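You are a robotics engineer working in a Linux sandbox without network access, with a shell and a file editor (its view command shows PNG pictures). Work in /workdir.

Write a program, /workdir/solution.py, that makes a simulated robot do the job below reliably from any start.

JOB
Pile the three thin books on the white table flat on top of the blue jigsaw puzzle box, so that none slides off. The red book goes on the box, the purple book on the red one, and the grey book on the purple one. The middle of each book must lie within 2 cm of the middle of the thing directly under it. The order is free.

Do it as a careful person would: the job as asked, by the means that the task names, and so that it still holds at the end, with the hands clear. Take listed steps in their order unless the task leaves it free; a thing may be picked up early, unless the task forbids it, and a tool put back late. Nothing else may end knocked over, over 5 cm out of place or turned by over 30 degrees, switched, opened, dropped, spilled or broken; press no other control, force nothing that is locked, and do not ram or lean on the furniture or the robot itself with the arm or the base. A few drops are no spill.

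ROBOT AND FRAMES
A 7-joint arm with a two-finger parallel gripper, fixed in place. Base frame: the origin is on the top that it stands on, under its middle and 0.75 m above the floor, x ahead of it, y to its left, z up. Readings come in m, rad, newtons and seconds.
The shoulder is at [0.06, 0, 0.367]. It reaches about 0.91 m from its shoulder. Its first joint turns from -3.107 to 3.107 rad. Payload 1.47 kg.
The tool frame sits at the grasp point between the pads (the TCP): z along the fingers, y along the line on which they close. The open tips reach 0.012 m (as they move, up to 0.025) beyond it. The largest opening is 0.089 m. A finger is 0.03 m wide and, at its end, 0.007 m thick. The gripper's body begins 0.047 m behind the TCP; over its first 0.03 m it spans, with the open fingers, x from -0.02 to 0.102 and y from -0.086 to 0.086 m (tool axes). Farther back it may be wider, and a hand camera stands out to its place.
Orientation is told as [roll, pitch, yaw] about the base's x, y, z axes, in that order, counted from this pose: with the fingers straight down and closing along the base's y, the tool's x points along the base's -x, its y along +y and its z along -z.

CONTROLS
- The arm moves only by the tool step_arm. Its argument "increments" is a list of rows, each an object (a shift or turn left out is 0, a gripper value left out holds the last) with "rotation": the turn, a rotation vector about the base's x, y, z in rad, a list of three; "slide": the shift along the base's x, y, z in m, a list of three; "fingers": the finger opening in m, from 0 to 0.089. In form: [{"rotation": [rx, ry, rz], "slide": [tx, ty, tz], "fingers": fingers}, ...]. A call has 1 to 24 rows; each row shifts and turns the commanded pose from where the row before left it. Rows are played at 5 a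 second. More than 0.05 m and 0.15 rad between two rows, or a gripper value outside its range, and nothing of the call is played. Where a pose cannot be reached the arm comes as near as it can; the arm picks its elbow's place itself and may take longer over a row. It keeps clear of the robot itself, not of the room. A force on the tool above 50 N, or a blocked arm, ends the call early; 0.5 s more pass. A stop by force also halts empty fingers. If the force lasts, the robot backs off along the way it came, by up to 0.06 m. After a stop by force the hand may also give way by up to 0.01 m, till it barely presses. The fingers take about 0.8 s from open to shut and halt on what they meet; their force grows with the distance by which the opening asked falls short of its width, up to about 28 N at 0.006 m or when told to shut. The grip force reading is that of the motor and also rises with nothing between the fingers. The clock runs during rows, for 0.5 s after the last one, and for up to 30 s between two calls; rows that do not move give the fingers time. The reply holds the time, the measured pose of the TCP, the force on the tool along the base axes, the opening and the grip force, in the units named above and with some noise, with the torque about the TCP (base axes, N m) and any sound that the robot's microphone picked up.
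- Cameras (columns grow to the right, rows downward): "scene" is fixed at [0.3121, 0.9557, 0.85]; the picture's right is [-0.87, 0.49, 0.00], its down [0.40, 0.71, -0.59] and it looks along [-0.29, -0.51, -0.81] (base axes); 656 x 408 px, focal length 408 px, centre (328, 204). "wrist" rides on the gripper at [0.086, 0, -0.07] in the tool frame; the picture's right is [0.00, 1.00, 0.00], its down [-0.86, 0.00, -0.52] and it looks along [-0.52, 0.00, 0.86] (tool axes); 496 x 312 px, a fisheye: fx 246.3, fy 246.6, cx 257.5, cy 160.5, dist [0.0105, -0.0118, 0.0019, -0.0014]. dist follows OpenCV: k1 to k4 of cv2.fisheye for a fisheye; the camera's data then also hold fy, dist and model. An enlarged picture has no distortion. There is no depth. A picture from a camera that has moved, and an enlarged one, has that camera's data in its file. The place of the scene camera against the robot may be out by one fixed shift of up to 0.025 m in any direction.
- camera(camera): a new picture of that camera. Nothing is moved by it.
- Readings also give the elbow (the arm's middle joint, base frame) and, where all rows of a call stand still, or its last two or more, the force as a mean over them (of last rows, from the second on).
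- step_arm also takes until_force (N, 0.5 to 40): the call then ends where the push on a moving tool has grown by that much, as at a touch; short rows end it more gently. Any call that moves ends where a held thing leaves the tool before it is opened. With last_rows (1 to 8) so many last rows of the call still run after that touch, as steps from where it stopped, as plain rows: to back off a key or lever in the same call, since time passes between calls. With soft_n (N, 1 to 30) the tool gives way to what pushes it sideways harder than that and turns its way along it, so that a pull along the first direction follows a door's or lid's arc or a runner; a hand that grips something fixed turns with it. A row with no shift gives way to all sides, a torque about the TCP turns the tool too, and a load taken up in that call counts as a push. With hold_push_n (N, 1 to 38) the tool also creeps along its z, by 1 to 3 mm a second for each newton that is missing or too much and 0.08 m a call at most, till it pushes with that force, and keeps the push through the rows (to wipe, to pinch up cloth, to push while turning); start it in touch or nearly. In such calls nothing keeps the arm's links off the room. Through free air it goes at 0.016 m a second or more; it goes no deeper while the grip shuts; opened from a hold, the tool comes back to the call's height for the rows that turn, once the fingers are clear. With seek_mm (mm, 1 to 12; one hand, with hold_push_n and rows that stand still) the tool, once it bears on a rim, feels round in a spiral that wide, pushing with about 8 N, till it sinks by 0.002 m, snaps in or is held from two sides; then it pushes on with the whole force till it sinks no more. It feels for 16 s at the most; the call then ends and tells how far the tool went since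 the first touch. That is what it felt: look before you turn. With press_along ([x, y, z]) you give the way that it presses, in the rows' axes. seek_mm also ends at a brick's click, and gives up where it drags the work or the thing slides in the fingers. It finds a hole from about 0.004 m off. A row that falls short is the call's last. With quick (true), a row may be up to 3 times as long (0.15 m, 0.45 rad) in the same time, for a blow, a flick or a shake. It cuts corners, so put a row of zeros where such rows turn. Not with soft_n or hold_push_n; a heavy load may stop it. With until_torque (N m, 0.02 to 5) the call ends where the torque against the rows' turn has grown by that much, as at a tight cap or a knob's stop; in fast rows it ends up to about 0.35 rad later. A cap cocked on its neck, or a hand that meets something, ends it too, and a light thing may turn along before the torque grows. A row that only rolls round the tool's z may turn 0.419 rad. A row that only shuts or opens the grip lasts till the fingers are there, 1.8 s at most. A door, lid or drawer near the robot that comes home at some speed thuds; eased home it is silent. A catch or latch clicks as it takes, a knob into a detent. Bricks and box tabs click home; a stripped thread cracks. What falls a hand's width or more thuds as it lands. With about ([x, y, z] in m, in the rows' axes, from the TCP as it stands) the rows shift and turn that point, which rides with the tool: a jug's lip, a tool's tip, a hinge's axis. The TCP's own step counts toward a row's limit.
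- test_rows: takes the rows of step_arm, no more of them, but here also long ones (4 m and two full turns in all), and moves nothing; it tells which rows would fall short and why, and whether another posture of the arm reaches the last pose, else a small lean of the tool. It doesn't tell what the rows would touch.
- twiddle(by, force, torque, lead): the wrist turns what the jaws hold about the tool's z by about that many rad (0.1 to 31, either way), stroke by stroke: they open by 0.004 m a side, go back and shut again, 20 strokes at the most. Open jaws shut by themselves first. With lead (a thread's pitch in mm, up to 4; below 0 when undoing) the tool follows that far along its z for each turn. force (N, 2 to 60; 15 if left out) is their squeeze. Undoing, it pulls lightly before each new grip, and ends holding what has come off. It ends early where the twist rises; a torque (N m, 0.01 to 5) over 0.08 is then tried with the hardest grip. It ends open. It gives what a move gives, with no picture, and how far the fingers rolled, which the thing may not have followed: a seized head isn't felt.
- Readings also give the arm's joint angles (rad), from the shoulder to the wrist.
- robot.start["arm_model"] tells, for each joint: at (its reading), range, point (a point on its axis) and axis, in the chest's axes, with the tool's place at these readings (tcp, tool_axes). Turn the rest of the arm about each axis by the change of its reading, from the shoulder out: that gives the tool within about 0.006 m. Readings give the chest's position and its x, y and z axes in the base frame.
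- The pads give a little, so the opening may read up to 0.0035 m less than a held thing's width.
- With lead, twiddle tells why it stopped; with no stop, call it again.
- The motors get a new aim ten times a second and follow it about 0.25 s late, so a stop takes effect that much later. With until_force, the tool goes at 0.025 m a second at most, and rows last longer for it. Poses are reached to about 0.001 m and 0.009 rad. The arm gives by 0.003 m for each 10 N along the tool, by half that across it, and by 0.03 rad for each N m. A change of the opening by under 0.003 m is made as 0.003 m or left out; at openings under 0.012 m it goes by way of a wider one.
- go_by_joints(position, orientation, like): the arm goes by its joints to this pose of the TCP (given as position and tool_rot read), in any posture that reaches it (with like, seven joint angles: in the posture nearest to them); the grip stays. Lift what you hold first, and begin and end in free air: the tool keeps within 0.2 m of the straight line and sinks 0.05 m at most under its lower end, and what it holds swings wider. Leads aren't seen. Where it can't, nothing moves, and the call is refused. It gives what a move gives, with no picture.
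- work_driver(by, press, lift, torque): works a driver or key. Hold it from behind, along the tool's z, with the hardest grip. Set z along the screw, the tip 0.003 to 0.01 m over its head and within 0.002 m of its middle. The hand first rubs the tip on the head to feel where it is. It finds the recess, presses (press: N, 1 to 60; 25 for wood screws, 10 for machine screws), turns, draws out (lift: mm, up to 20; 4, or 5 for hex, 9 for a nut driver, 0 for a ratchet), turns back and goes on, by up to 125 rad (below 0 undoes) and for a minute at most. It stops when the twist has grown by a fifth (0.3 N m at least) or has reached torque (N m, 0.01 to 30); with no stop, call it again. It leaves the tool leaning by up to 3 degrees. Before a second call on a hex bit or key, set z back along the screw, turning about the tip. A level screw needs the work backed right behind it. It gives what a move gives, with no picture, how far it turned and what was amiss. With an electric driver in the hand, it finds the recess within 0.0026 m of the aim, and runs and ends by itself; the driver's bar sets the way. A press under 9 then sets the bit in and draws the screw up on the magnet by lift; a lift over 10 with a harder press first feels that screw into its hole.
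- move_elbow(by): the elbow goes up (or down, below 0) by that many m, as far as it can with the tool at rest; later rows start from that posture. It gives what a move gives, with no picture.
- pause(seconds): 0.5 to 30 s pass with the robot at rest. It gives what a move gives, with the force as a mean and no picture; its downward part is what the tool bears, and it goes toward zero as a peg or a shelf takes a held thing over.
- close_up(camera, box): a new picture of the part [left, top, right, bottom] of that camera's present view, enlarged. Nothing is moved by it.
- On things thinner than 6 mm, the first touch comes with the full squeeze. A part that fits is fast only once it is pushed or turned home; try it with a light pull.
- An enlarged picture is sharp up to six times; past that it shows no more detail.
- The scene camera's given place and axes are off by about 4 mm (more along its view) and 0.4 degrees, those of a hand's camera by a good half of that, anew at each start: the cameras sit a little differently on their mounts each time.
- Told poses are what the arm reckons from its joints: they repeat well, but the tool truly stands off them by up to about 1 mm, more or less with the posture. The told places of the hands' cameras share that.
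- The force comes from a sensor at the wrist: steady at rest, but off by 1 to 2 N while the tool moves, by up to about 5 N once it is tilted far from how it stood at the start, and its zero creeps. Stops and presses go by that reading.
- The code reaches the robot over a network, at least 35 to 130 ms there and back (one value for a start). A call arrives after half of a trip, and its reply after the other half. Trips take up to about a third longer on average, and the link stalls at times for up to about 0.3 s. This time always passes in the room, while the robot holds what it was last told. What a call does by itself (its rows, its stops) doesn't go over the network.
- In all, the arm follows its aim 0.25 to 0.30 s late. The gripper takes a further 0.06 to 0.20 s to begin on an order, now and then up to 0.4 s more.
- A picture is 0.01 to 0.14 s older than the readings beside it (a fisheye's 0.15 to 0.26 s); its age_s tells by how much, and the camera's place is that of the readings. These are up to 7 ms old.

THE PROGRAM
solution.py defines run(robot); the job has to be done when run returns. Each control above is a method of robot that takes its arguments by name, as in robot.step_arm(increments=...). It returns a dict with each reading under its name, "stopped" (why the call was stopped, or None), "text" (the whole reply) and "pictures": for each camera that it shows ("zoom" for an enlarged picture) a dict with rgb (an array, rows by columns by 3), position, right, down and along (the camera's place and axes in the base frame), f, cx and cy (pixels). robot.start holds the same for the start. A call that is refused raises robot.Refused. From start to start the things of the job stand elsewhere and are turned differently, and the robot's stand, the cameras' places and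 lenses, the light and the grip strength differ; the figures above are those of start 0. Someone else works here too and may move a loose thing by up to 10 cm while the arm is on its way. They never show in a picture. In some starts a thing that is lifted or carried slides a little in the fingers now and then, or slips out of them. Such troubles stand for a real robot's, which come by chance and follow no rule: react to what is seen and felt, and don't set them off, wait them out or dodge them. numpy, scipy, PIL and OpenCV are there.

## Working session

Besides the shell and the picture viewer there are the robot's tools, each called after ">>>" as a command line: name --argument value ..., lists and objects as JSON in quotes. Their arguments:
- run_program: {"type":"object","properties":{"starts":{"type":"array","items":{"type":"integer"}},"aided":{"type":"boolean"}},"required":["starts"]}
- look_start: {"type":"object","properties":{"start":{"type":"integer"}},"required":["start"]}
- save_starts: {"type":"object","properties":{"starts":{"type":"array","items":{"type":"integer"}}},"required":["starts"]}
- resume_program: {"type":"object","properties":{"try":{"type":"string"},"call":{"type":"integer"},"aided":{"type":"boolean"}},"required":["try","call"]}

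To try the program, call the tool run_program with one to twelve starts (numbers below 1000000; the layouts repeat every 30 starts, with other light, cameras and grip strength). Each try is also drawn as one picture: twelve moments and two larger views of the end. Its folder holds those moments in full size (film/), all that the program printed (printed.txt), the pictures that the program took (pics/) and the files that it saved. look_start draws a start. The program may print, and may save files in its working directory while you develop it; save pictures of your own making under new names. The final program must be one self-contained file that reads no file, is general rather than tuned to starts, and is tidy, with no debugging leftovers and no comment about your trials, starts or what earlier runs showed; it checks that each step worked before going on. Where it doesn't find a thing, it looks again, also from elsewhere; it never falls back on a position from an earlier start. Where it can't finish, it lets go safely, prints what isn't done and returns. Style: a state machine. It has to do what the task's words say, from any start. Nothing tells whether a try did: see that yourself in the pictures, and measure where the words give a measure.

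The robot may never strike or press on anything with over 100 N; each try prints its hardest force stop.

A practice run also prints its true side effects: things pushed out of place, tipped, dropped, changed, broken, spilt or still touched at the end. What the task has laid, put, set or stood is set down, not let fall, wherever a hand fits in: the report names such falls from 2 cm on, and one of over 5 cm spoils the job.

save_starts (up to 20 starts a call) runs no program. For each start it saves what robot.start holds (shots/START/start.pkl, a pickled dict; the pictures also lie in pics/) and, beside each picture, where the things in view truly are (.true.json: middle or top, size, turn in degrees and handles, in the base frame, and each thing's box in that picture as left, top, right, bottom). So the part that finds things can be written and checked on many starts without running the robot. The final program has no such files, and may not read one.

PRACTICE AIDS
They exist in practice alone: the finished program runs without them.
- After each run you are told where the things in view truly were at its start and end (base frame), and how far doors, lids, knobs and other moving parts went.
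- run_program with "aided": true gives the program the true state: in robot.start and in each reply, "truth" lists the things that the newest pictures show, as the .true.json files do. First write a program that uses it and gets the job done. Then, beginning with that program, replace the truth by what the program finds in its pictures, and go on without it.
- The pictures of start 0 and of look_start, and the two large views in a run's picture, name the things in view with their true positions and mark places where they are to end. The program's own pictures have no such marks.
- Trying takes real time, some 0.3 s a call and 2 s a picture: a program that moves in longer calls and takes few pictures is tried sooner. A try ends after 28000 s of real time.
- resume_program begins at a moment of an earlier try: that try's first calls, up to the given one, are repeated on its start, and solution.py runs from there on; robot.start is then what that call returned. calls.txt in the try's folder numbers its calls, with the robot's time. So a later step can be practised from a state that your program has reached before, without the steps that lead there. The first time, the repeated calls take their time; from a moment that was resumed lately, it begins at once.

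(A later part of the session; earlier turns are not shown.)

```bash
cd /workdir; cat src/50_arm.py src/60_eyes.py
```

```text
# ---------------------------------------------------------------- the robot's controls


class Setback(Exception):
    """A step did not work out as planned."""


class Arm:
    """Moves the robot and keeps its newest readings."""

    def __init__(self, robot):
        self.robot, self.reading = robot, robot.start

    @property
    def pose(self):
        axes = Rotation.from_euler("xyz", self.reading["tool_rot"]).as_matrix() @ TOOL_DOWN
        return np.array(self.reading["position"]), axes

    @property
    def posture(self):
        return np.array(self.reading["joint angles"])

    @property
    def opening(self):
        return self.reading["gripper_width"]

    def call(self, control, **arguments):
        try:
            self.reading = getattr(self.robot, control)(**arguments)
        except self.robot.Refused as refusal:
            raise Setback(f"{control} was refused: {refusal}") from refusal
        return self.reading

    def load(self):
        """The force and the moment on the tool, at rest."""
        reading = self.call("pause", seconds=0.5)
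        return np.array([reading["ft_force"], reading["moment"]])

    def view(self, camera, shift=0.0):
        return View(self.robot.camera(camera=camera)["pictures"][camera], self.reading, shift)

    def follow(self, poses, opening=None, **guards):
        """Play one row for each step between poses; returns whether all of them ran."""
        rows = [{"slide": (b[0] - a[0]).tolist(), "rotation": turn_between(a[1], b[1]).tolist()}
                for a, b in zip(poses, poses[1:])]
        if opening is not None:
            rows[0]["fingers"] = opening
        return not any(self.call("step_arm", increments=rows[i:i + 24], **guards)["stopped"]
                       for i in range(0, len(rows), 24))

    def move(self, *poses, step=0.025, opening=None, **guards):
        return self.follow(between(self.pose, *poses, step=step, turn=0.08), opening, **guards)

    def grip(self, opening):
        self.follow([self.pose] * 2, opening)

    def hop(self, posture):
        position, axes = forward(posture)["tool"]
        orientation = Rotation.from_matrix(axes @ TOOL_DOWN).as_euler("xyz")
        self.call("go_by_joints", position=position.tolist(), orientation=orientation.tolist(), like=posture.tolist())
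        if self.reading["stopped"]:
            raise Setback(f"the arm was stopped: {self.reading['stopped']}")

    def travel(self, posture, blocks):
        """Take the empty hand to a posture."""
        route = plan_travel(self.posture, posture, max(self.opening, 0.02), blocks)
        if route is None:
            raise Setback("there is no free way for the arm")
        for start, goal in zip([self.posture] + route, route):
            for stop in np.linspace(start, goal, 2 + int(np.abs(goal - start)[:6].max() / 1.0))[1:]:
                self.hop(stop)
# ---------------------------------------------------------------- keeping track of the things

SURE = 0.55  # the least score of a fit that is believed


class Eyes:
    """Looks for the things, and keeps the room's picture of them up to date."""

    def __init__(self, arm, room):
        self.arm, self.room = arm, room
        self.scene_shift = np.zeros(3)
        self.views = []
        self.alarms = []  # views of the scene camera in which the pile looked out of place
        self.false_alarms = []
        self.swings = [0.0, 1.2, -1.2]

    def change_side(self):
        """Take the next looks from another side."""
        self.swings.append(self.swings.pop(0))

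    def scene(self):
        return self.arm.view("scene", self.scene_shift)

    def look_down(self, point):
        """A picture of the hand camera from above a point."""
        blocks = self.room.obstacles()
        for posture in plan_looks(point, 0.34 if self.room.out is None else 0.28, blocks, self.swings[0])[:4]:
            if plan_travel(self.arm.posture, posture, OPEN, blocks) is not None:
                self.arm.travel(posture, blocks)
                self.arm.load()
                self.views.append(self.arm.view("wrist"))
                return self.views[-1]
        raise Setback("the hand camera can't get above a place")

    def fits(self, thing, view, centre, radius):
        """The likely poses of a thing in a view, best first, each with its score."""
        blocks = self.room.others(thing) + STAND
        found = [refine(guess, [view], blocks, 0.025)
                 for guess in guesses(thing, view, blocks, centre, radius, self.room.in_work_area)]
        return sorted((fit for fit in found if self.room.is_free(fit[0])), key=lambda fit: -fit[1])

    def confirm(self, guess):
        """Look from above for a thing near a guess; returns whether it is there."""
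        view = self.look_down(guess.centre + UP * guess.half[2])
        fit, score = refine(guess, [view], self.room.others(guess) + STAND, 0.025)
        if score < 0.7:
            fit, score = max([(fit, score)] + self.fits(guess, view, guess.centre, 0.14), key=lambda fit: fit[1])
        if score < SURE:
            return False
        if flat_distance(fit.centre, guess.centre) > 0.06:
            return self.confirm(fit)
        self.room.things[fit.name] = fit
        return True

    def find(self, thing):
        """Find a thing anywhere: by the scene camera first, then by the hand camera from place to place."""
        thing = thing.lying(thing.centre, thing.yaw, 0.0)
        scene = self.scene()
        for guess, score in self.fits(thing, scene, SHOULDER, 0.95)[:3]:
            if score > 0.3 and self.confirm(guess):
                return
        for point in self.room.lookouts(scene):
            for guess, score in self.fits(thing, self.look_down(point), point, 0.3)[:1]:
                if score > 0.4 and self.confirm(guess):
                    return
        raise Setback(f"the {thing.name} is not to be seen")

    def update(self, thing):
        if not self.confirm(thing):
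            self.find(thing)

    def find_edge(self):
        edge = rough_edge(self.views, self.room.others())
        if edge is None:
            self.look_beside_books()
            raise Setback("the table's edge is not to be seen")
        self.room.set_edge(*edge)

    def measure_edge(self):
        edge = fine_edge(self.views, self.room.others() + STAND, self.room.out, self.room.offset)
        if edge is None:
            self.look_beside_books()
            raise Setback("too little of the table's edge is to be seen")
        self.room.set_edge(*edge)

    def look_beside_books(self):
        for a, b in itertools.combinations(self.room.others(BOX), 2):
            self.look_down((a.centre + b.centre) / 2)

    def calibrate(self):
        """Correct the scene camera's place by the things that the hand camera has measured."""
        for span in (0.035, 0.008):
            view = self.scene()
            fits = [(*refine(thing, [view], self.room.others(thing) + STAND, span), thing)
                    for thing in self.room.others()]
            self.scene_shift = self.scene_shift + camera_shift(
                view, [(fit, thing) for fit, score, thing in fits if score > SURE])

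    def has_moved(self, thing, view):
        """Whether a view shows an uncovered thing at another place; if so, the room takes that place over."""
        blocks = self.room.others(thing) + STAND
        steps = np.linspace(-1, 1, 7)
        if thing.colour is None and view.sees(thing.grid(steps, steps, [1]), blocks).mean() < 0.3:
            return False
        if thing.colour is not None and stray_area(thing, view, blocks) < 0.0004:
            return False
        score = refine(thing, [view], blocks, 0.006)[1]
        for fit, better in self.fits(thing, view, thing.centre, 0.13)[:1] if score < 0.7 else []:
            if better > max(SURE, score + 0.15) and flat_distance(fit.centre, thing.centre) > 0.014:
                self.room.things[fit.name] = fit
                return True
        return False

    def glance(self, *but):
        """Whether the scene camera shows that the pile or a loose book is no longer where it was."""
        view, room = self.scene(), self.room
        pile = room.pile()
        stray = sum(stray_area(thing, view, room.others(thing) + STAND, self.false_alarms)
                    for thing in pile if thing.colour is not None)
        alarms = [view] if stray > 0.001 else []
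        self.alarms += alarms
        return any([self.has_moved(book, view) for book in room.others(*pile, *but)] + alarms)

    def review_pile(self):
        """Measure the pile afresh; if it is where it was, whatever made it look moved is ignored from now on."""
        before = self.room.pile()
        alarms, self.alarms = self.alarms, []
        self.measure_pile()
        still = all(flat_distance(thing.centre, self.room.things[thing.name].centre) < 0.01 for thing in before)
        self.false_alarms = self.false_alarms + alarms if still else []

    def measure_pile(self):
        """Look down on the pile and measure its top, then whatever shows of the things below that."""
        room = self.room
        top, *below = room.pile()
        if not self.confirm(top):
            self.find(top)
            raise Setback(f"the {top.name} was not where it should be")
        for thing in below:
            blocks = room.others(thing) + STAND
            thing = by_colour(thing, self.views[-1], blocks)
            fit, score = refine(thing, self.views[-1:], blocks, 0.006)
            room.things[thing.name] = fit if score > 0.7 else thing
```

```bash
cd /workdir; cat src/70_job.py; cat dev/log.py; cat dev/build.sh dev/sum.sh
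```

```text
# ---------------------------------------------------------------- the state machine

PRESS_FORCE = 13.0
CENTRED, NEARLY_CENTRED, TOLERANCE = 0.007, 0.015, 0.02
FINE_CENTRINGS, MOST_SETBACKS, MOST_STEPS = 3, 14, 200


class Job:
    """The states of the job; each does one step and returns the state that follows."""

    def __init__(self, robot):
        self.arm, self.room = Arm(robot), Room()
        self.eyes = Eyes(self.arm, self.room)
        self.rank = 0  # of the book in work
        self.setbacks, self.centrings = 0, collections.Counter()
        self.target = self.pick = self.laying = self.empty = None
        self.held = None  # the book between the fingers, in tool axes
        self.trail = []  # the postures by which it has been carried
        self.way_out = []  # the poses by which the empty hand gets clear
        self.surveyed = self.inspected = False

    @property
    def book(self):
        return self.room.things[BOOKS[self.rank].name]

    @property
    def support(self):
        return self.room.things[PILE[self.rank].name]

    def run(self):
        state = self.survey
        for _ in range(MOST_STEPS):
            try:
                state = state()
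            except Setback as setback:
                print(f"{state.__name__}: {setback}")
                self.setbacks += 1
                self.eyes.change_side()
                state = self.recover if self.setbacks <= MOST_SETBACKS else None
            if state is None:
                break
        self.let_go()
        self.report()

    # -------- looking and deciding

    def survey(self):
        for thing in BOOKS[:2] + (BOX,):
            if thing.name not in self.room.things:
                self.eyes.find(thing)
        self.eyes.find_edge()
        self.eyes.find(BOOKS[2])
        self.eyes.measure_edge()
        self.eyes.calibrate()
        self.surveyed = True
        return self.choose

    def choose(self):
        """Go on with the lowest book that is not yet in its place."""
        for self.rank in range(len(BOOKS)):
            if self.room.under(self.book) is not self.support:
                return self.locate
            allowed = CENTRED if self.centrings[self.book.name] < FINE_CENTRINGS else NEARLY_CENTRED
            if flat_distance(self.book.centre, self.support.centre) > allowed:
                return self.centre
            self.centrings[self.book.name] = FINE_CENTRINGS
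        return None if self.inspected else self.inspect

    def locate(self):
        self.eyes.update(self.book)
        moved = self.eyes.glance(self.book)
        if self.room.under(self.book) is self.support:
            return self.choose
        return self.review if moved else self.plan

    def plan(self):
        room, book = self.room, self.book
        pick = plan_pick(room, book, self.support) or plan_pick(room, book, self.support, straight=False)
        if pick is not None and pick.book is book:
            self.pick = pick
            return self.grasp
        route = pick and plan_route(room, book, pick.book)
        self.target = route[0] if route else plan_making_room(room, book, self.support)
        if self.target is None:
            raise Setback(f"there is no way to bring the {book.name} to the pile")
        return self.slide

    def review(self):
        """Measure the box and what is piled on it afresh."""
        self.eyes.glance()
        self.eyes.review_pile()
        return self.choose

    def inspect(self):
        self.eyes.change_side()
        self.eyes.measure_pile()
        self.inspected = True
        return self.choose

    # -------- sliding

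    def slide(self):
        """Slide the book toward the table's edge, or another one out of its way."""
        self.centrings[self.target.name] = 0
        self.press_and_slide(self.target)
        if self.target.name != self.book.name:
            self.eyes.update(self.room.things[self.target.name])
        return self.locate

    def centre(self):
        self.centrings[self.book.name] += 1
        self.press_and_slide(self.book.lying(self.support.centre, self.book.yaw, self.support.top))
        self.eyes.measure_pile()
        return self.choose

    def press_and_slide(self, target):
        arm, room = self.arm, self.room
        book = room.things[target.name]
        plan = plan_slide(room, book, target)
        if plan is None:
            raise Setback(f"the fingertips can't slide the {book.name}")
        posture, touch = plan
        self.inspected = False
        arm.travel(posture, room.obstacles())
        arm.grip(0.0)
        self.way_out = [shifted(touch, 0.05 * UP)]
        missed = arm.move(shifted(touch, -0.007 * UP), step=0.004, until_force=4)
        if missed or abs(arm.pose[0][2] - touch[0][2]) > 0.005:
            raise Setback(f"the fingertips did not meet the {book.name}")
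        if self.eyes.glance() or (not room.riders(book) and self.eyes.has_moved(book, arm.view("wrist"))):
            raise Setback("something has been moved")
        start, shift = arm.pose, (target.centre - book.centre) * LEVEL
        press = {"hold_push_n": PRESS_FORCE, "press_along": [0, 0, -1]}
        slid = arm.follow([start] * 3 + between(start, shifted(start, shift), step=0.009), **press)
        rest = (start[0] + shift - arm.pose[0]) * LEVEL
        if slid and 0.002 < np.linalg.norm(rest) < 0.02:
            arm.follow(between(start, shifted(start, rest), step=0.009), **press)
        room.move(book, book.moved((arm.pose[0] - start[0]) * LEVEL))
        self.way_out = [shifted(arm.pose, 0.05 * UP)]
        self.withdraw()

    def withdraw(self):
        way_out, self.way_out = self.way_out, []
        for pose in way_out:
            self.arm.move(pose, step=0.015)

    # -------- carrying

    def grasp(self):
        arm, room, book = self.arm, self.room, self.book
        above, before, at = self.pick.way
        arm.grip(GRASP_OPENING)
        arm.travel(self.pick.posture, room.obstacles())
        self.way_out = [above]
        if not arm.move(before):
            raise Setback("the hand met something beside the table")
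        self.way_out = [before, above]
        if not arm.move(at, step=0.005, until_force=6):
            raise Setback(f"the fingers met something on their way to the {book.name}")
        self.empty = arm.load()
        if self.eyes.glance():
            raise Setback("something has been moved")
        arm.grip(0.0)
        self.held, self.trail = in_tool(book, arm.pose), [arm.posture]
        self.check_grip()
        return self.lift

    def lift(self):
        """Lift the book a little, and feel whether it hangs in the fingers as planned."""
        self.arm.move(shifted(self.arm.pose, 0.015 * UP), step=0.005)
        force, moment = self.arm.load() - self.empty
        self.check_grip()
        lever = self.book.centre - self.arm.pose[0]
        if not 2.0 < -force[2] < 8.0 or flat_distance(np.cross(moment, UP) / -force[2], lever) > 0.035:
            raise Setback(f"the {self.held.name} does not hang in the fingers as it should")
        return self.carry

    def is_holding(self):
        return self.held is not None and abs(self.arm.opening - 2 * self.held.half[2]) < 0.005

    def check_grip(self):
        if not self.is_holding():
            raise Setback(f"the {self.held.name} is not between the fingers")
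        self.room.things[self.held.name] = held_at(self.held, self.arm.pose)

    def convey(self, run):
        """Take the held book through a run of postures."""
        arm = self.arm
        for first in range(0, len(run) - 1, 5):
            if np.abs(run[first] - arm.posture).max() > 0.15:
                arm.hop(run[first])
            arrived = arm.move(*[forward(posture)["tool"] for posture in run[first + 1:first + 6]], step=0.02)
            self.check_grip()
            if not arrived:
                raise Setback(f"the way with the {self.held.name} was stopped")

    def carry(self):
        arm, room = self.arm, self.room
        layings = plan_layings(room, self.held, self.support) + plan_layings(room, self.held, self.support, 0.003)
        plan = (plan_transfer(room, self.held, arm.pose, layings, arm.posture)
                or plan_transfer(room, self.held, arm.pose, layings))
        if plan is None:
            raise Setback(f"there is no way to lay the {self.held.name} down")
        self.laying, run = plan
        self.trail += run
        self.convey(run)
        if self.eyes.glance(self.held):
            raise Setback("something has been moved")
        return self.lay

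    def lay(self):
        """Lower the book until its far side rests on the pile, then open slowly to let the near side down."""
        arm, laying = self.arm, self.laying
        hanging = arm.load()[0][2]
        for sink in (0.001, 0.003, 0.005, 0.007):
            arm.move(shifted(laying.pose, -sink * UP), step=0.003, until_force=8)
            resting = arm.load()[0][2] > hanging + 1.0
            self.check_grip()
            if resting:
                break
        if not resting or arm.pose[0][2] > laying.pose[0][2] + 0.006:
            raise Setback(f"the {self.held.name} did not meet the {self.support.name} where it should")
        if self.eyes.glance(self.held):
            raise Setback("something has been moved")
        for opening in (0.034, 0.046, RELEASE_OPENING):
            arm.grip(opening)
        if arm.load()[0][2] < self.empty[0][2] - 1.5:
            arm.grip(0.0)
            raise Setback(f"the {self.held.name} stays on the lower finger")
        self.room.things[self.held.name], self.held = laying.book, None
        self.eyes.false_alarms = []
        self.way_out = [laying.away, laying.clear]
        self.withdraw()
        self.eyes.measure_pile()
        return self.choose

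    # -------- after a setback

    def recover(self):
        if self.is_holding():
            return self.put_back
        if self.held is not None:
            return self.search
        self.withdraw()
        return self.review if self.surveyed else self.survey

    def put_back(self):
        """Take the held book back the way it came, and leave it where it was taken."""
        arm = self.arm
        here = np.linalg.norm(forward(self.trail)["tool"][0] - arm.pose[0], axis=1).argmin()
        self.convey(self.trail[max(here, 1):0:-1])
        arm.move(forward(self.trail[0])["tool"], step=0.003, until_force=8)
        self.check_grip()
        arm.grip(GRASP_OPENING)
        self.room.things[self.held.name], self.held = self.book.lying(self.book.centre, self.book.yaw, 0.0), None
        return self.recover

    def search(self):
        """Get the hand clear after a book has slipped out of it, and find that book."""
        arm, room = self.arm, self.room
        book, self.held = held_at(self.held, arm.pose), None
        room.things[book.name] = book.lying(book.centre, book.yaw, 0.0)
        arm.view("scene"), arm.view("wrist")
        if flat_distance(arm.pose[0], self.pick.way[-1][0]) > 0.02:
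            self.way_out = [shifted(arm.pose, 0.07 * UP)]
        self.withdraw()
        self.eyes.update(self.book)
        return self.review

    def let_go(self):
        """End with an empty hand that is clear of things, as far as that can be done without letting one fall."""
        try:
            if self.is_holding():
                self.put_back()
            self.withdraw()
        except Setback as setback:
            print(f"let_go: {setback}")

    def report(self):
        things, faults = self.room.things, []
        for book, support in zip(BOOKS, PILE):
            book, support = things.get(book.name, book), things.get(support.name, support)
            if not self.surveyed or self.room.under(book) is not support:
                faults.append(f"the {book.name} does not lie on the {support.name}")
            elif flat_distance(book.centre, support.centre) > TOLERANCE:
                faults.append(f"the {book.name} is off the middle of the {support.name}")
        if not faults and not self.inspected:
            faults.append("the pile has not been checked")
        print("Not done: " + "; ".join(faults) + "." if faults else "Done: the three books are piled on the box.")


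def run(robot):
    Job(robot).run()

# ---- development logging
import pickle, time, functools
np.set_printoptions(precision=4, suppress=True, linewidth=200)
import builtins
_LOG = []
def print(*a):
    if not _LOG: _LOG.append(open('log.txt', 'w'))
    builtins.print(*a, file=_LOG[0], flush=True)
    if not str(a[0]).startswith((' ', 'STATE')): builtins.print(*a)
_call = Arm.call
TRUTH = {}
KEY = {'mou': 'red book', 'gar': 'purple book', 'des': 'grey book', 'f j': 'jigsaw box'}
JOB = []
def _logged(self, control, **a):
    try:
        r = _call(self, control, **a)
    except Setback as e:
        print('    !', e); raise
    extra = {k: v for k, v in a.items() if k in ('until_force', 'hold_push_n', 'camera')}
    if 'increments' in a: extra['n'] = len(a['increments'])
    if 'like' in a: extra['dq'] = round(float(np.abs(np.array(a['like']) - r['joint angles']).max()), 2)
    print('    %5.1f %s %s p%s r%s F%s M%s w%.4f g%.0f q%s %s' % (r['clock'], control, extra, r['position'], r['tool_rot'], r['ft_force'], r['moment'], r['gripper_width'], r['grasp_force'], np.round(r['joint angles'], 2).tolist(), ('STOP ' + r['stopped'][:150]) if r['stopped'] else ''), *[f'SOUND {l}' for l in r['text'].split('\n') if 'sound' in l.lower() or 'thud' in l.lower() or 'heard' in l.lower()])
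    return r
Arm.call = _logged
def _view(self, camera, shift=0.0):
    r = self.robot.camera(camera=camera)
    things = r.get('truth') or []
    things = things if isinstance(things, list) else things['things']
    now = {KEY[t['name'][5:8]]: t for t in things if t['name'][:2] == 'bo'}
    TRUTH.update(now)
    _view.n += 1
    print('      picture', _view.n, camera, [(k[:3], t['centre'], t['tilt']) for k, t in now.items()])
    room = JOB[0].room if JOB else None
    pickle.dump(dict(camera=camera, picture=r['pictures'][camera], reading={k: v for k, v in self.reading.items() if k != 'pictures'}, shift=shift, truth=now,
                     state=STATE[-1] if STATE else '', things=room and {k: (t.centre, t.axes) for k, t in room.things.items()}, edge=room and (room.out, room.offset)), open('view%03d.pkl' % _view.n, 'wb'))
    return View(r['pictures'][camera], self.reading, shift)
_view.n = 0
Arm.view = _view
STATE = []
def _wrap_state(name):
    f = getattr(Job, name)
    @functools.wraps(f)
    def g(self):
        if not JOB: JOB.append(self)
        STATE.append(name); t0 = time.process_time()
        print('STATE', name, self.rank)
        try:
            return f(self)
        finally:
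            print('  END %s cpu %.1f' % (name, time.process_time() - t0), ' '.join('%s%s %.0f%s' % (k[:3], np.round(t.centre, 3), np.degrees(t.yaw), ' err%s' % np.round(1000 * (t.centre - TRUTH[k]['centre'])).astype(int) if k in TRUTH else '') for k, t in self.room.things.items()))
            if name == 'survey' and self.room.out is not None: print('  EDGE %.2f %.4f shift' % (np.degrees(bearing(self.room.out)), self.room.offset), self.eyes.scene_shift)
    setattr(Job, name, g)
for _n in 'survey locate plan slide grasp lift carry lay centre inspect review recover put_back search slide_off let_go'.split():
    if hasattr(Job, _n): _wrap_state(_n)
_refine = refine
def refine(thing, views, blocks, span=0.015):
    fit, score = _refine(thing, views, blocks, span)
    print('        refine %s span %.3f -> %s %.1f score %.2f moved %.0f' % (thing.name[:3], span, np.round(fit.centre, 3), np.degrees(fit.yaw), score, 1000 * flat_distance(fit.centre, thing.centre)))
    return fit, score
#!/bin/bash
cd /workdir
if [ "$1" = final ]; then cat src/*.py > solution.py; else cat src/*.py dev/log.py $@ > solution.py; fi
python3 -m py_compile solution.py
#!/bin/bash
# compact summary of a run
for d in "$@"; do echo "== $d $(grep -v refine $d/log.txt | grep '^    [ 0-9]' | grep -v picture | tail -1 | awk '{print $1}') s"; grep '^STATE' $d/log.txt | awk '{printf "%s ", substr($2,1,4)}' ; echo; grep -v '^  ' $d/log.txt | grep -v '^STATE' | cut -c1-200; grep SOUND $d/log.txt | sed 's/ p\[.*SOUND/ /' | cut -c1-160; done
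```

```bash
cd /workdir; ls dev; cat dev/p1.py; cat dev/sub.py; cat dev/data.py; ls runs | tail -40
```

```text
a.png
b1.py
b2.py
b3.py
bev.py
build.sh
c1.py
col.py
data.py
e1.py
e2.py
e3.py
e4.py
e5.py
e6.py
explib.py
f1.py
kin.py
lag.py
log.py
mont.py
o1.txt
o2.txt
ov.py
p1.py
p2.py
reach.py
scene0.png
scene1.png
scene2.png
scene3.png
sheet.py
sub.py
sum.sh
t1.py
t10.py
t11.py
t2.py
t3.py
t4.py
t5.py
t6.py
t7.py
t8.py
t9.py
tab.py
v1.py
v2.py
v3.py
v4.py
wrist0.png
zero.py
exec(open('dev/data.py').read())
import time,sys
mode=sys.argv[3] if len(sys.argv)>3 else ''
seed=int(sys.argv[4]) if len(sys.argv)>4 else 0
for s in range(int(sys.argv[1]),int(sys.argv[2])):
    rng=np.random.default_rng(seed*100+s)
    d,T=load(s);room=true_room(T);row='%2d'%s
    if mode=='move':
        while True:
            m=list(T.values())[rng.integers(4)];m=T['jigsaw box'] if rng.random()<.3 else m
            t=m.posed(m.centre+direction(rng.uniform(0,7))*rng.uniform(.05,.1),m.axes)
            if slide_is_free(room,t,t) and room.depth(t.centre)>0.045: room.things[t.name]=t;break
        row+=' '+m.name[:3]
    support=room.things[BOX.name]
    for m in BOOKS:
        t0=time.time();book=room.things[m.name];note=''
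        if mode=='drop':
            for k in range(200):
                f=rng.random();t=book.lying(room.point(.4,.03)*f+(1-f)*support.centre+rng.normal(0,.04,3),rng.uniform(0,7),0)
                if slide_is_free(room,t,t) and room.depth(t.centre)>0.02: book=room.things[m.name]=t;break
        if not plan_looks(book.centre,0.27,room.obstacles()): row+=' NOLOOK'
        r=plan_pick(room,book,support)
        if r is None:
            r=plan_pick(room,book,support,False);note+=' detour'
            if r and not plan_route(room,book,r.book): r=None
        if r is None:
            t=plan_making_room(room,book,support)
            if t is None: row+=' | NOPICK %.0fs'%(time.time()-t0);break
            note=' ROOM '+t.name[:3];room.things[t.name]=t;support=room.things[support.name];r=plan_pick(room,book,support)
        target,way,_=r;held=in_tool(target,way[-1]);lay,run=plan_transfer(room,held,way[-1],plan_layings(room,held,support))
        for t in plan_route(room,book,target) if target is not book else []:
            if not plan_slide(room,room.things[m.name],t): note+=' NOSLIDE'
            room.things[m.name]=t
        room.things[m.name]=lay.book
        if not plan_looks(lay.book.centre,0.27,room.obstacles()): row+=' NOLOOK2'
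        low=room.things[BOX.name]
        for b in BOOKS[:BOOKS.index(m)+1]:
            b=room.things[b.name];sh=(low.centre-b.centre)*[1,1,0]
            if np.linalg.norm(sh)>.005:
                if not plan_slide(room,b,b.moved(sh)): note+=' NOSLIDE2'+b.name[:3]
                for x in [b]+room.riders(b): room.things[x.name]=x.moved(sh)
            low=room.things[b.name]
        row+=' | ds%5.2f phi%3.0f c%.1f m%2.0f n%2d%s %.1fs'%((target.centre-book.centre)@room.along,np.degrees(np.arcsin(way[-1][1][:,2]@room.along)),lay.cost,lay.margin*1000,len(run),note,time.time()-t0)
        support=low
    print(row,flush=True)
def sub(p,*pairs):
    s=open(p).read()
    for a,b in pairs:
        assert s.count(a)==1,(p,a,s.count(a))
        s=s.replace(a,b)
    open(p,'w').write(s)
import json,pickle,glob
for f in sorted(glob.glob('src/[1-4]*.py')): exec(compile(open(f).read(),f,'exec'))
np.set_printoptions(precision=3,suppress=True,linewidth=200)
NAMES={'box of jigsaw puzzle':BOX,'book mountain roads':BOOKS[0],'book garden stories':BOOKS[1],'book desert cooking':BOOKS[2]}
def load(s):
    d=pickle.load(open(f'shots/{s}/start.pkl','rb'));T={}
    for t in json.load(open(f'shots/{s}/pics/000_scene.true.json'))['things']:
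        if t['name'] in NAMES:
            m=NAMES[t['name']];T[m.name]=m.lying(t['centre'],np.radians(t['yaw']+(0 if m is BOX else 90)),0)
    return d,T
def overlay(rgb,v,things,col=(0,255,0),k=1,im=None):
    if im is None: im=cv2.resize(np.ascontiguousarray(rgb[:,:,::-1]),None,fx=k,fy=k,interpolation=cv2.INTER_CUBIC)
    g=np.linspace(-1,1,15)
    for t in things:
        for P in (t.grid(g,[1],[1]),t.grid(g,[-1],[1]),t.grid([1],g,[1]),t.grid([-1],g,[1])):
            px,ok=v.project(P)
            if ok.sum()>1: cv2.polylines(im,[np.rint(((px[ok]+.5)*k-.5)*16).astype(np.int32)],False,col,1,cv2.LINE_AA,4)
    return im
def sheet(ims,cols,name='dev/a.png'):
    h=max(i.shape[0] for i in ims);w=max(i.shape[1] for i in ims)
    ims=[cv2.copyMakeBorder(i,0,h-i.shape[0],0,w-i.shape[1],0) for i in ims]
    while len(ims)%cols: ims.append(ims[0]*0)
    cv2.imwrite(name,np.vstack([np.hstack(ims[i:i+cols]) for i in range(0,len(ims),cols)]))
def true_room(T):
    room=Room();room.things=dict(T);r=T['red book'];n=r.axes[:,1]*np.sign(r.axes[:,1]@(r.centre-T['jigsaw box'].centre))
    room.set_edge(n,r.centre@n+0.05);return room
def loadview(f):
    d=pickle.load(open(f,'rb'));v=View(d['picture'],d['reading'],d['shift']);v.rgb=d['picture']['rgb'];v.d=d
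    room=Room();M={m.name:m for m in (BOX,)+BOOKS}
    room.things={k:M[k].posed(*p) for k,p in (d['things'] or {}).items()}
    if d['edge'] and d['edge'][0] is not None: room.set_edge(*d['edge'])
    return v,room
def drawedge(im,v,e,col=(0,255,255),k=1):
    out,off=e;al=np.cross(UP,out);P=out*off+al*np.linspace(-1,1,200)[:,None];px,ok=v.project(P)
    if ok.sum()>1: cv2.polylines(im,[np.rint(((px[ok]+.5)*k-.5)*16).astype(np.int32)],False,col,1,cv2.LINE_AA,4)
003_start1
004_start30
004_start31
005_start23
006_start0
007_start0
008_start0
009_start0
009_start11
009_start7
010_start0
010_start11
010_start7
011_start2
011_start3
011_start4
011_start5
011_start6
011_start8
012_start3
013_start10
013_start12
013_start13
013_start2
013_start3
013_start4
013_start8
013_start9
014_start12
014_start14
014_start15
014_start16
014_start17
014_start18
014_start19
014_start20
014_start21
014_start22
014_start24
014_start4
```

```bash
cd /workdir; dev/sum.sh runs/014_start21 runs/014_start22 runs/014_start4; grep -n 'STATE\|END' runs/014_start21/log.txt | tail -16 | cut -c1-330; cat dev/c1.py; tail -30 runs/014_start21/printed.txt | cut -c1-250
```

```text
== runs/014_start21 373.1 s
surv loca plan slid loca plan gras reco revi loca plan slid loca plan gras lift carr lay cent loca plan slid loca plan gras lift carr lay cent loca plan slid loca plan gras lift carr lay cent insp cent reco revi cent reco revi let_ 
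grasp: something has been moved
centre: the fingertips can't slide the red book
centre: the fingertips can't slide the red book
Done: the three books are piled on the box.
== runs/014_start22 1186.6 s
surv loca plan slid reco revi loca plan slid loca plan gras lift carr lay cent loca plan slid loca plan gras lift carr reco sear revi loca plan slid loca plan gras lift carr lay reco put_ reco revi loca plan slid loca plan gras lift carr lay reco put_ reco revi loca plan gras lift carr lay reco put_ reco revi loca plan slid loca plan gras lift carr lay reco put_ reco revi loca plan gras lift carr lay reco put_ reco revi loca plan gras lift carr lay reco put_ reco revi loca plan slid loca plan gras lift carr reco put_ reco revi loca plan gras lift carr lay reco put_ reco revi loca plan gras lift carr lay reco put_ reco revi loca plan slid loca plan gras lift carr reco sear revi loca plan slid loca plan gras lift carr lay reco put_ reco revi loca plan gras lift carr lay reco put_ reco revi loca plan gras lift carr let_ put_ 
slide: something has been moved
carry: the purple book is not between the fingers
lay: the purple book stays on the lower finger
lay: the purple book stays on the lower finger
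lay: the purple book stays on the lower finger
lay: the purple book stays on the lower finger
lay: the purple book stays on the lower finger
lay: the purple book stays on the lower finger
carry: there is no way to lay the purple book down
lay: the purple book stays on the lower finger
lay: the purple book stays on the lower finger
carry: the purple book is not between the fingers
lay: the purple book stays on the lower finger
lay: the purple book stays on the lower finger
carry: there is no way to lay the purple book down
Not done: the purple book does not lie on the red book; the grey book does not lie on the purple book.
== runs/014_start4 551.5 s
surv loca plan slid reco revi loca plan slid loca plan gras lift carr reco sear revi loca plan slid loca plan slid loca plan slid loca plan gras lift carr lay cent cent loca plan slid loca plan gras lift carr lay cent loca plan slid loca plan gras lift carr lay cent insp let_ 
slide: something has been moved
carry: the red book is not between the fingers
Done: the three books are piled on the box.
396:STATE inspect 2
404:  END inspect cpu 0.5 red[0.173 0.347 0.072] 50 err[5 1 1] pur[0.174 0.352 0.094] 40 err[2 3 0] jig[0.158 0.35  0.03 ] 50 err[-4  0  0] gre[0.167 0.351 0.117] 39 err[-4 -2  0]
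405:STATE centre 0
406:  END centre cpu 0.0 red[0.173 0.347 0.072] 50 err[5 1 1] pur[0.174 0.352 0.094] 40 err[2 3 0] jig[0.158 0.35  0.03 ] 50 err[-4  0  0] gre[0.167 0.351 0.117] 39 err[-4 -2  0]
408:STATE recover 0
409:  END recover cpu 0.0 red[0.173 0.347 0.072] 50 err[5 1 1] pur[0.174 0.352 0.094] 40 err[2 3 0] jig[0.158 0.35  0.03 ] 50 err[-4  0  0] gre[0.167 0.351 0.117] 39 err[-4 -2  0]
410:STATE review 0
419:  END review cpu 0.5 red[0.173 0.347 0.072] 50 err[5 1 1] pur[0.174 0.352 0.094] 40 err[2 3 0] jig[0.158 0.35  0.03 ] 50 err[-4  0  0] gre[0.167 0.348 0.117] 38 err[-4 -5  0]
420:STATE centre 0
421:  END centre cpu 0.0 red[0.173 0.347 0.072] 50 err[5 1 1] pur[0.174 0.352 0.094] 40 err[2 3 0] jig[0.158 0.35  0.03 ] 50 err[-4  0  0] gre[0.167 0.348 0.117] 38 err[-4 -5  0]
423:STATE recover 0
424:  END recover cpu 0.0 red[0.173 0.347 0.072] 50 err[5 1 1] pur[0.174 0.352 0.094] 40 err[2 3 0] jig[0.158 0.35  0.03 ] 50 err[-4  0  0] gre[0.167 0.348 0.117] 38 err[-4 -5  0]
425:STATE review 0
434:  END review cpu 0.5 red[0.173 0.347 0.072] 50 err[5 1 1] pur[0.174 0.352 0.094] 40 err[2 3 0] jig[0.164 0.353 0.03 ] 50 err[2 3 0] gre[0.175 0.353 0.117] 39 err[4 0 0]
435:STATE let_go 2
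436:  END let_go cpu 0.0 red[0.173 0.347 0.072] 50 err[5 1 1] pur[0.174 0.352 0.094] 40 err[2 3 0] jig[0.164 0.353 0.03 ] 50 err[2 3 0] gre[0.175 0.353 0.117] 39 err[4 0 0]
# is the hand camera's error constant in its own axes?
exec(open('dev/data.py').read())
import sys
for run in sys.argv[1:]:
    E=[]
    for f in sorted(glob.glob(run+'/view*.pkl'))[:70]:
        v,room=loadview(f);d=v.d
        if d['camera']!='wrist' or v.eye[2]<.27 or d['state'] in('slide','search'): continue
        for t in room.others():
            if t.name in d['truth'] and flat_distance(t.centre,v.eye)<.07 and not room.riders(t) and flat_distance(t.centre,d['truth'][t.name]['centre'])<.02:
                fit,s=refine(t,[v],room.others(t)+STAND,.025)
                if s>.8:
                    e=(fit.centre-d['truth'][t.name]['centre'])*LEVEL
                    right=v.axes[:,0]*LEVEL;right/=np.linalg.norm(right)
                    E.append([e@right,e@np.cross(UP,right),e[0],e[1]])
    E=1000*np.array(E)
    if len(E): print(run,len(E),'bias',E[:,:2].mean(0).round(1),'sd',E[:,:2].std(0).round(1),'max resid %.1f max err %.1f'%(np.linalg.norm(E[:,:2]-E[:,:2].mean(0),axis=1).max(),np.linalg.norm(E[:,:2],axis=1).max()))
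grasp: something has been moved
centre: the fingertips can't slide the red book
centre: the fingertips can't slide the red book
Done: the three books are piled on the box.
```

```bash
cd /workdir; for r in 014_start4 014_start22; do grep -n -B7 -A8 'not between the fingers' runs/$r/log.txt | grep -v refine | cut -c1-260; echo; done; cat dev/t8.py dev/t10.py
```

```text
128-STATE lift 0
129-    125.6 step_arm {'n': 3} p[0.5043, 0.2583, 0.0257] r[1.562, 0.002, -2.622] F[0.1, -0.9, -7.2] M[0.02, -0.04, 0.02] w0.0228 g20 q[1.22, 1.48, -0.34, 1.18, -0.83, 1.62, 0.99] 
130-    126.7 pause {} p[0.5042, 0.2579, 0.0255] r[1.564, 0.002, -2.622] F[-0.2, -1.1, -7.2] M[0.03, -0.02, 0.05] w0.0228 g20 q[1.22, 1.48, -0.34, 1.18, -0.83, 1.62, 0.99] 
131-  END lift cpu 0.0 red[0.525 0.186 0.025] -8 err[-2  4 13] pur[0.802 0.163 0.012] -0 err[ 2  3 -1] jig[ 0.554 -0.256  0.03 ] 56 err[1 4 0] gre[0.297 0.159 0.011] -0 err[ 2 -1  0]
132-STATE carry 0
133-    130.4 step_arm {'n': 10} p[0.5136, 0.2308, 0.1098] r[1.568, 0.0, -2.653] F[0.0, -1.2, -2.5] M[-0.35, -0.13, 0.04] w0.0000 g17 q[1.24, 1.21, -0.38, 1.48, -0.88, 1.58, 0.98] STOP stopped in row 8: the held thing left the tool; the commanded pose is now t
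134-  END carry cpu 1.6 red[0.525 0.186 0.025] -8 err[-2  4 13] pur[0.802 0.163 0.012] -0 err[ 2  3 -1] jig[ 0.554 -0.256  0.03 ] 56 err[1 4 0] gre[0.297 0.159 0.011] -0 err[ 2 -1  0]
135:carry: the red book is not between the fingers
136-STATE recover 0
137-  END recover cpu 0.0 red[0.525 0.186 0.025] -8 err[-2  4 13] pur[0.802 0.163 0.012] -0 err[ 2  3 -1] jig[ 0.554 -0.256  0.03 ] 56 err[1 4 0] gre[0.297 0.159 0.011] -0 err[ 2 -1  0]
138-STATE search 0
139-      picture 25 scene [('red', [0.519, 0.145, 0.012], 90), ('jig', [0.553, -0.26, 0.03], 0), ('pur', [0.8, 0.16, 0.012], 90), ('gre', [0.295, 0.16, 0.011], 90)]
140-      picture 26 wrist [('red', [0.519, 0.145, 0.012], 90), ('jig', [0.553, -0.26, 0.03], 0), ('pur', [0.8, 0.16, 0.012], 90), ('gre', [0.295, 0.16, 0.011], 90)]
141-    132.3 step_arm {'n': 5} p[0.5137, 0.2308, 0.1799] r[1.566, -0.002, -2.653] F[-0.2, -1.1, -2.4] M[-0.32, -0.12, 0.04] w0.0000 g16 q[1.27, 1.02, -0.41, 1.61, -0.92, 1.6, 0.93] 
142-    134.3 go_by_joints {'dq': 0.0} p[0.4903, 0.1954, 0.2069] r[0.002, 0.368, 2.423] F[-0.3, 0.0, -0.3] M[-0.01, -0.06, -0.03] w0.0000 g16 q[0.51, 0.14, 0.03, 2.3, -0.58, 0.68, 1.71] 
143-    135.4 pause {} p[0.4906, 0.1952, 0.2065] r[0.004, 0.368, 2.424] F[-0.2, 0.1, -0.3] M[-0.03, -0.06, -0.04] w0.0000 g16 q[0.51, 0.14, 0.02, 2.29, -0.58, 0.68, 1.71] 

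217-    173.1 step_arm {'n': 3} p[0.3825, -0.034, 0.0261] r[-1.567, -0.005, -2.63] F[1.6, -1.3, -2.5] M[-0.41, -0.3, 0.09] w0.0228 g28 q[-0.48, 1.33, -0.07, 1.41, 0.6, 1.94, -1.4] 
218-    174.2 pause {} p[0.3822, -0.0339, 0.0265] r[-1.571, -0.005, -2.63] F[1.2, -1.4, -2.5] M[-0.42, -0.33, 0.04] w0.0228 g28 q[-0.48, 1.33, -0.07, 1.41, 0.6, 1.94, -1.4] 
219-  END lift cpu 0.0 red[0.394 0.619 0.072] 56 err[-3 -3  1] pur[0.338 0.011 0.027] 44 err[-1 -4 15] jig[0.393 0.616 0.03 ] -38 err[-3 -4  0] gre[0.677 0.386 0.011] 45 err[-5  0  0]
220-STATE carry 1
221-    177.8 step_arm {'n': 12} p[0.392, 0.0479, 0.1306] r[-1.562, -0.014, -2.803] F[1.3, -1.0, -3.6] M[-0.34, -0.19, 0.11] w0.0228 g28 q[-0.4, 0.9, -0.04, 1.93, 0.83, 1.8, -1.35] 
222-    179.9 step_arm {'n': 11} p[0.4005, 0.173, 0.1308] r[-1.543, -0.003, -3.067] F[1.1, -0.9, -1.0] M[0.17, 0.0, 0.14] w0.0000 g23 q[-0.28, 0.76, 0.08, 2.27, 1.26, 1.53, -1.44] STOP stopped in row 8: the held thing left the tool; the commanded pose is now t
223-  END carry cpu 0.4 red[0.394 0.619 0.072] 56 err[-3 -3  1] pur[0.356 0.1   0.13 ] 34 err[ 17  85 118] jig[0.393 0.616 0.03 ] -38 err[-3 -4  0] gre[0.677 0.386 0.011] 45 err[-5  0  0]
224:carry: the purple book is not between the fingers
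225-STATE recover 1
226-  END recover cpu 0.0 red[0.394 0.619 0.072] 56 err[-3 -3  1] pur[0.356 0.1   0.13 ] 34 err[ 17  85 118] jig[0.393 0.616 0.03 ] -38 err[-3 -4  0] gre[0.677 0.386 0.011] 45 err[-5  0  0]
227-STATE search 1
228-      picture 36 scene [('red', [0.397, 0.622, 0.071], 90), ('jig', [0.396, 0.62, 0.03], 0), ('pur', [0.365, 0.222, 0.012], 90), ('gre', [0.682, 0.386, 0.011], 90)]
229-      picture 37 wrist [('red', [0.397, 0.622, 0.071], 90), ('jig', [0.396, 0.62, 0.03], 0), ('pur', [0.365, 0.222, 0.012], 90), ('gre', [0.682, 0.386, 0.011], 90)]
230-    181.7 step_arm {'n': 5} p[0.4007, 0.1729, 0.2011] r[-1.541, -0.004, -3.068] F[0.7, -0.5, -0.8] M[0.14, 0.0, 0.09] w0.0000 g23 q[-0.3, 0.52, 0.09, 2.38, 1.27, 1.57, -1.32] 
231-    184.6 go_by_joints {'dq': 0.01} p[0.2745, 0.1718, 0.1442] r[0.155, -0.799, 2.717] F[0.0, -1.4, 3.6] M[0.08, -0.39, -0.14] w0.0000 g23 q[0.29, 0.28, 0.06, 2.38, 0.41, 1.23, 0.43] 
232-    187.4 go_by_joints {'dq': 0.11} p[0.347, 0.278, 0.2074] r[-0.002, 0.37, 2.203] F[0.8, 0.6, -1.5] M[-0.14, 0.05, -0.05] w0.0000 g23 q[0.77, 0.04, 0.17, 2.38, -0.47, 0.9, 2.2] 
--
1035-    972.5 step_arm {'n': 3} p[0.5129, 0.0972, 0.0251] r[-1.564, 0.0, -2.728] F[0.9, -0.7, -3.3] M[-0.3, -0.24, 0.08] w0.0228 g28 q[-0.44, 1.47, 0.26, 1.16, 0.73, 1.77, -1.04] 
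1036-    973.6 pause {} p[0.5131, 0.0972, 0.0252] r[-1.564, 0.002, -2.728] F[1.1, -0.7, -3.4] M[-0.29, -0.24, 0.09] w0.0228 g28 q[-0.44, 1.47, 0.26, 1.16, 0.73, 1.77, -1.04] 
1037-  END lift cpu 0.0 red[0.392 0.625 0.072] 56 err[-5  3  1] pur[0.473 0.147 0.025] 39 err[-2  5 13] jig[0.393 0.619 0.03 ] -38 err[-3 -1  0] gre[0.677 0.386 0.011] 45 err[-5  0  0]
1038-STATE carry 1
1039-    976.5 step_arm {'n': 10} p[0.4988, 0.1268, 0.1309] r[-1.564, -0.005, -2.814] F[1.1, -1.2, -3.4] M[-0.29, -0.21, 0.09] w0.0228 g29 q[-0.47, 1.06, 0.28, 1.66, 0.88, 1.65, -1.07] 
1040-    979.0 step_arm {'n': 10} p[0.4364, 0.2606, 0.131] r[-1.53, 0.003, 3.056] F[0.5, -0.2, -1.4] M[0.23, -0.03, 0.06] w0.0000 g23 q[-0.44, 0.82, 0.48, 2.3, 1.52, 1.18, -1.48] STOP stopped in row 10: the held thing left the tool; the commanded pose is now t
1041-  END carry cpu 0.3 red[0.392 0.625 0.072] 56 err[-5  3  1] pur[0.463 0.18  0.131] 34 err[-12  38 119] jig[0.393 0.619 0.03 ] -38 err[-3 -1  0] gre[0.677 0.386 0.011] 45 err[-5  0  0]
1042:carry: the purple book is not between the fingers
1043-STATE recover 1
1044-  END recover cpu 0.0 red[0.392 0.625 0.072] 56 err[-5  3  1] pur[0.463 0.18  0.131] 34 err[-12  38 119] jig[0.393 0.619 0.03 ] -38 err[-3 -1  0] gre[0.677 0.386 0.011] 45 err[-5  0  0]
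1045-STATE search 1
1046-      picture 125 scene [('red', [0.397, 0.622, 0.071], 90), ('jig', [0.396, 0.62, 0.03], 0), ('pur', [0.424, 0.337, 0.012], 90), ('gre', [0.682, 0.386, 0.011], 90)]
1047-      picture 126 wrist [('red', [0.397, 0.622, 0.071], 90), ('jig', [0.396, 0.62, 0.03], 0), ('pur', [0.424, 0.337, 0.012], 90), ('gre', [0.682, 0.386, 0.011], 90)]
1048-    980.9 step_arm {'n': 5} p[0.4364, 0.2604, 0.2011] r[-1.529, 0.003, 3.056] F[0.8, -0.2, -1.4] M[0.24, -0.05, 0.1] w0.0000 g22 q[-0.5, 0.57, 0.56, 2.42, 1.57, 1.23, -1.36] 
1049-    982.7 go_by_joints {'dq': 0.01} p[0.3302, 0.2063, 0.1035] r[-0.546, -0.169, -2.716] F[-0.7, -0.7, 1.6] M[0.01, -0.18, -0.09] w0.0000 g23 q[0.1, 0.25, 0.29, 2.55, 0.78, 0.7, -0.68] 
1050-    984.5 go_by_joints {'dq': 0.05} p[0.3832, 0.2874, 0.2067] r[0.002, 0.37, -2.414] F[0.1, 0.3, -1.4] M[0.02, -0.06, -0.02] w0.0000 g23 q[0.68, -0.08, 0.05, 2.68, 0.0, 0.17, -0.0] 

exec(open('dev/data.py').read())
import sys
run=sys.argv[1]
fs=sorted(glob.glob(run+'/view*.pkl'));V=[loadview(f) for f in fs];W=[(v,r) for v,r in V if v.d['camera']=='wrist' and v.d['state']=='survey']
room=W[-1][1];ims=[]
for v,_ in W[:4]:
    points, colours, seen = top_view(v, v.eye, 0.3, 0.0, room.others() + STAND, 0.004)
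    a=np.uint8(np.clip(np.exp(colours)-6,0,255))[...,::-1]
    b=np.uint8(255*np.dstack([likeness(colours,FLOOR_COLOUR)*seen,likeness(colours,None)*seen,seen*0.4]))
    ims+= [cv2.resize(x,(300,300),interpolation=cv2.INTER_NEAREST) for x in (a,b)]
sheet(ims,4)
exec(open('dev/data.py').read())
import sys,re
src=open('src/30_vision.py').read()
body=src[src.index('def rough_edge'):src.index('def fine_edge')]
fs={}
for w in (8,20,50):
    ns=dict(globals());exec(body.replace('- 8 * floor','- %d * floor'%w),ns);fs[w]=ns['rough_edge']
for run in sys.argv[1:]:
    V=[loadview(f) for f in sorted(glob.glob(run+'/view*.pkl'))[:40]]
    first=[v for v,r in V if r.out is None and v.d['camera']=='wrist'][:12]
    room=next((r for v,r in V if r.out is not None),V[-1][1]);last=V[-1][1]
    row=run
    for w,f in fs.items():
        e=f(first,[t for t in room.others() if t.colour])
        ang=round(np.degrees(bearing(e[0]))/45)*45
        red=room.things['red book'].centre
        row+='  | %5.1f %4.0f'%(np.degrees(bearing(e[0]))-ang,1000*(e[1]-red@e[0]-.05))
    print(row,len(first))
```

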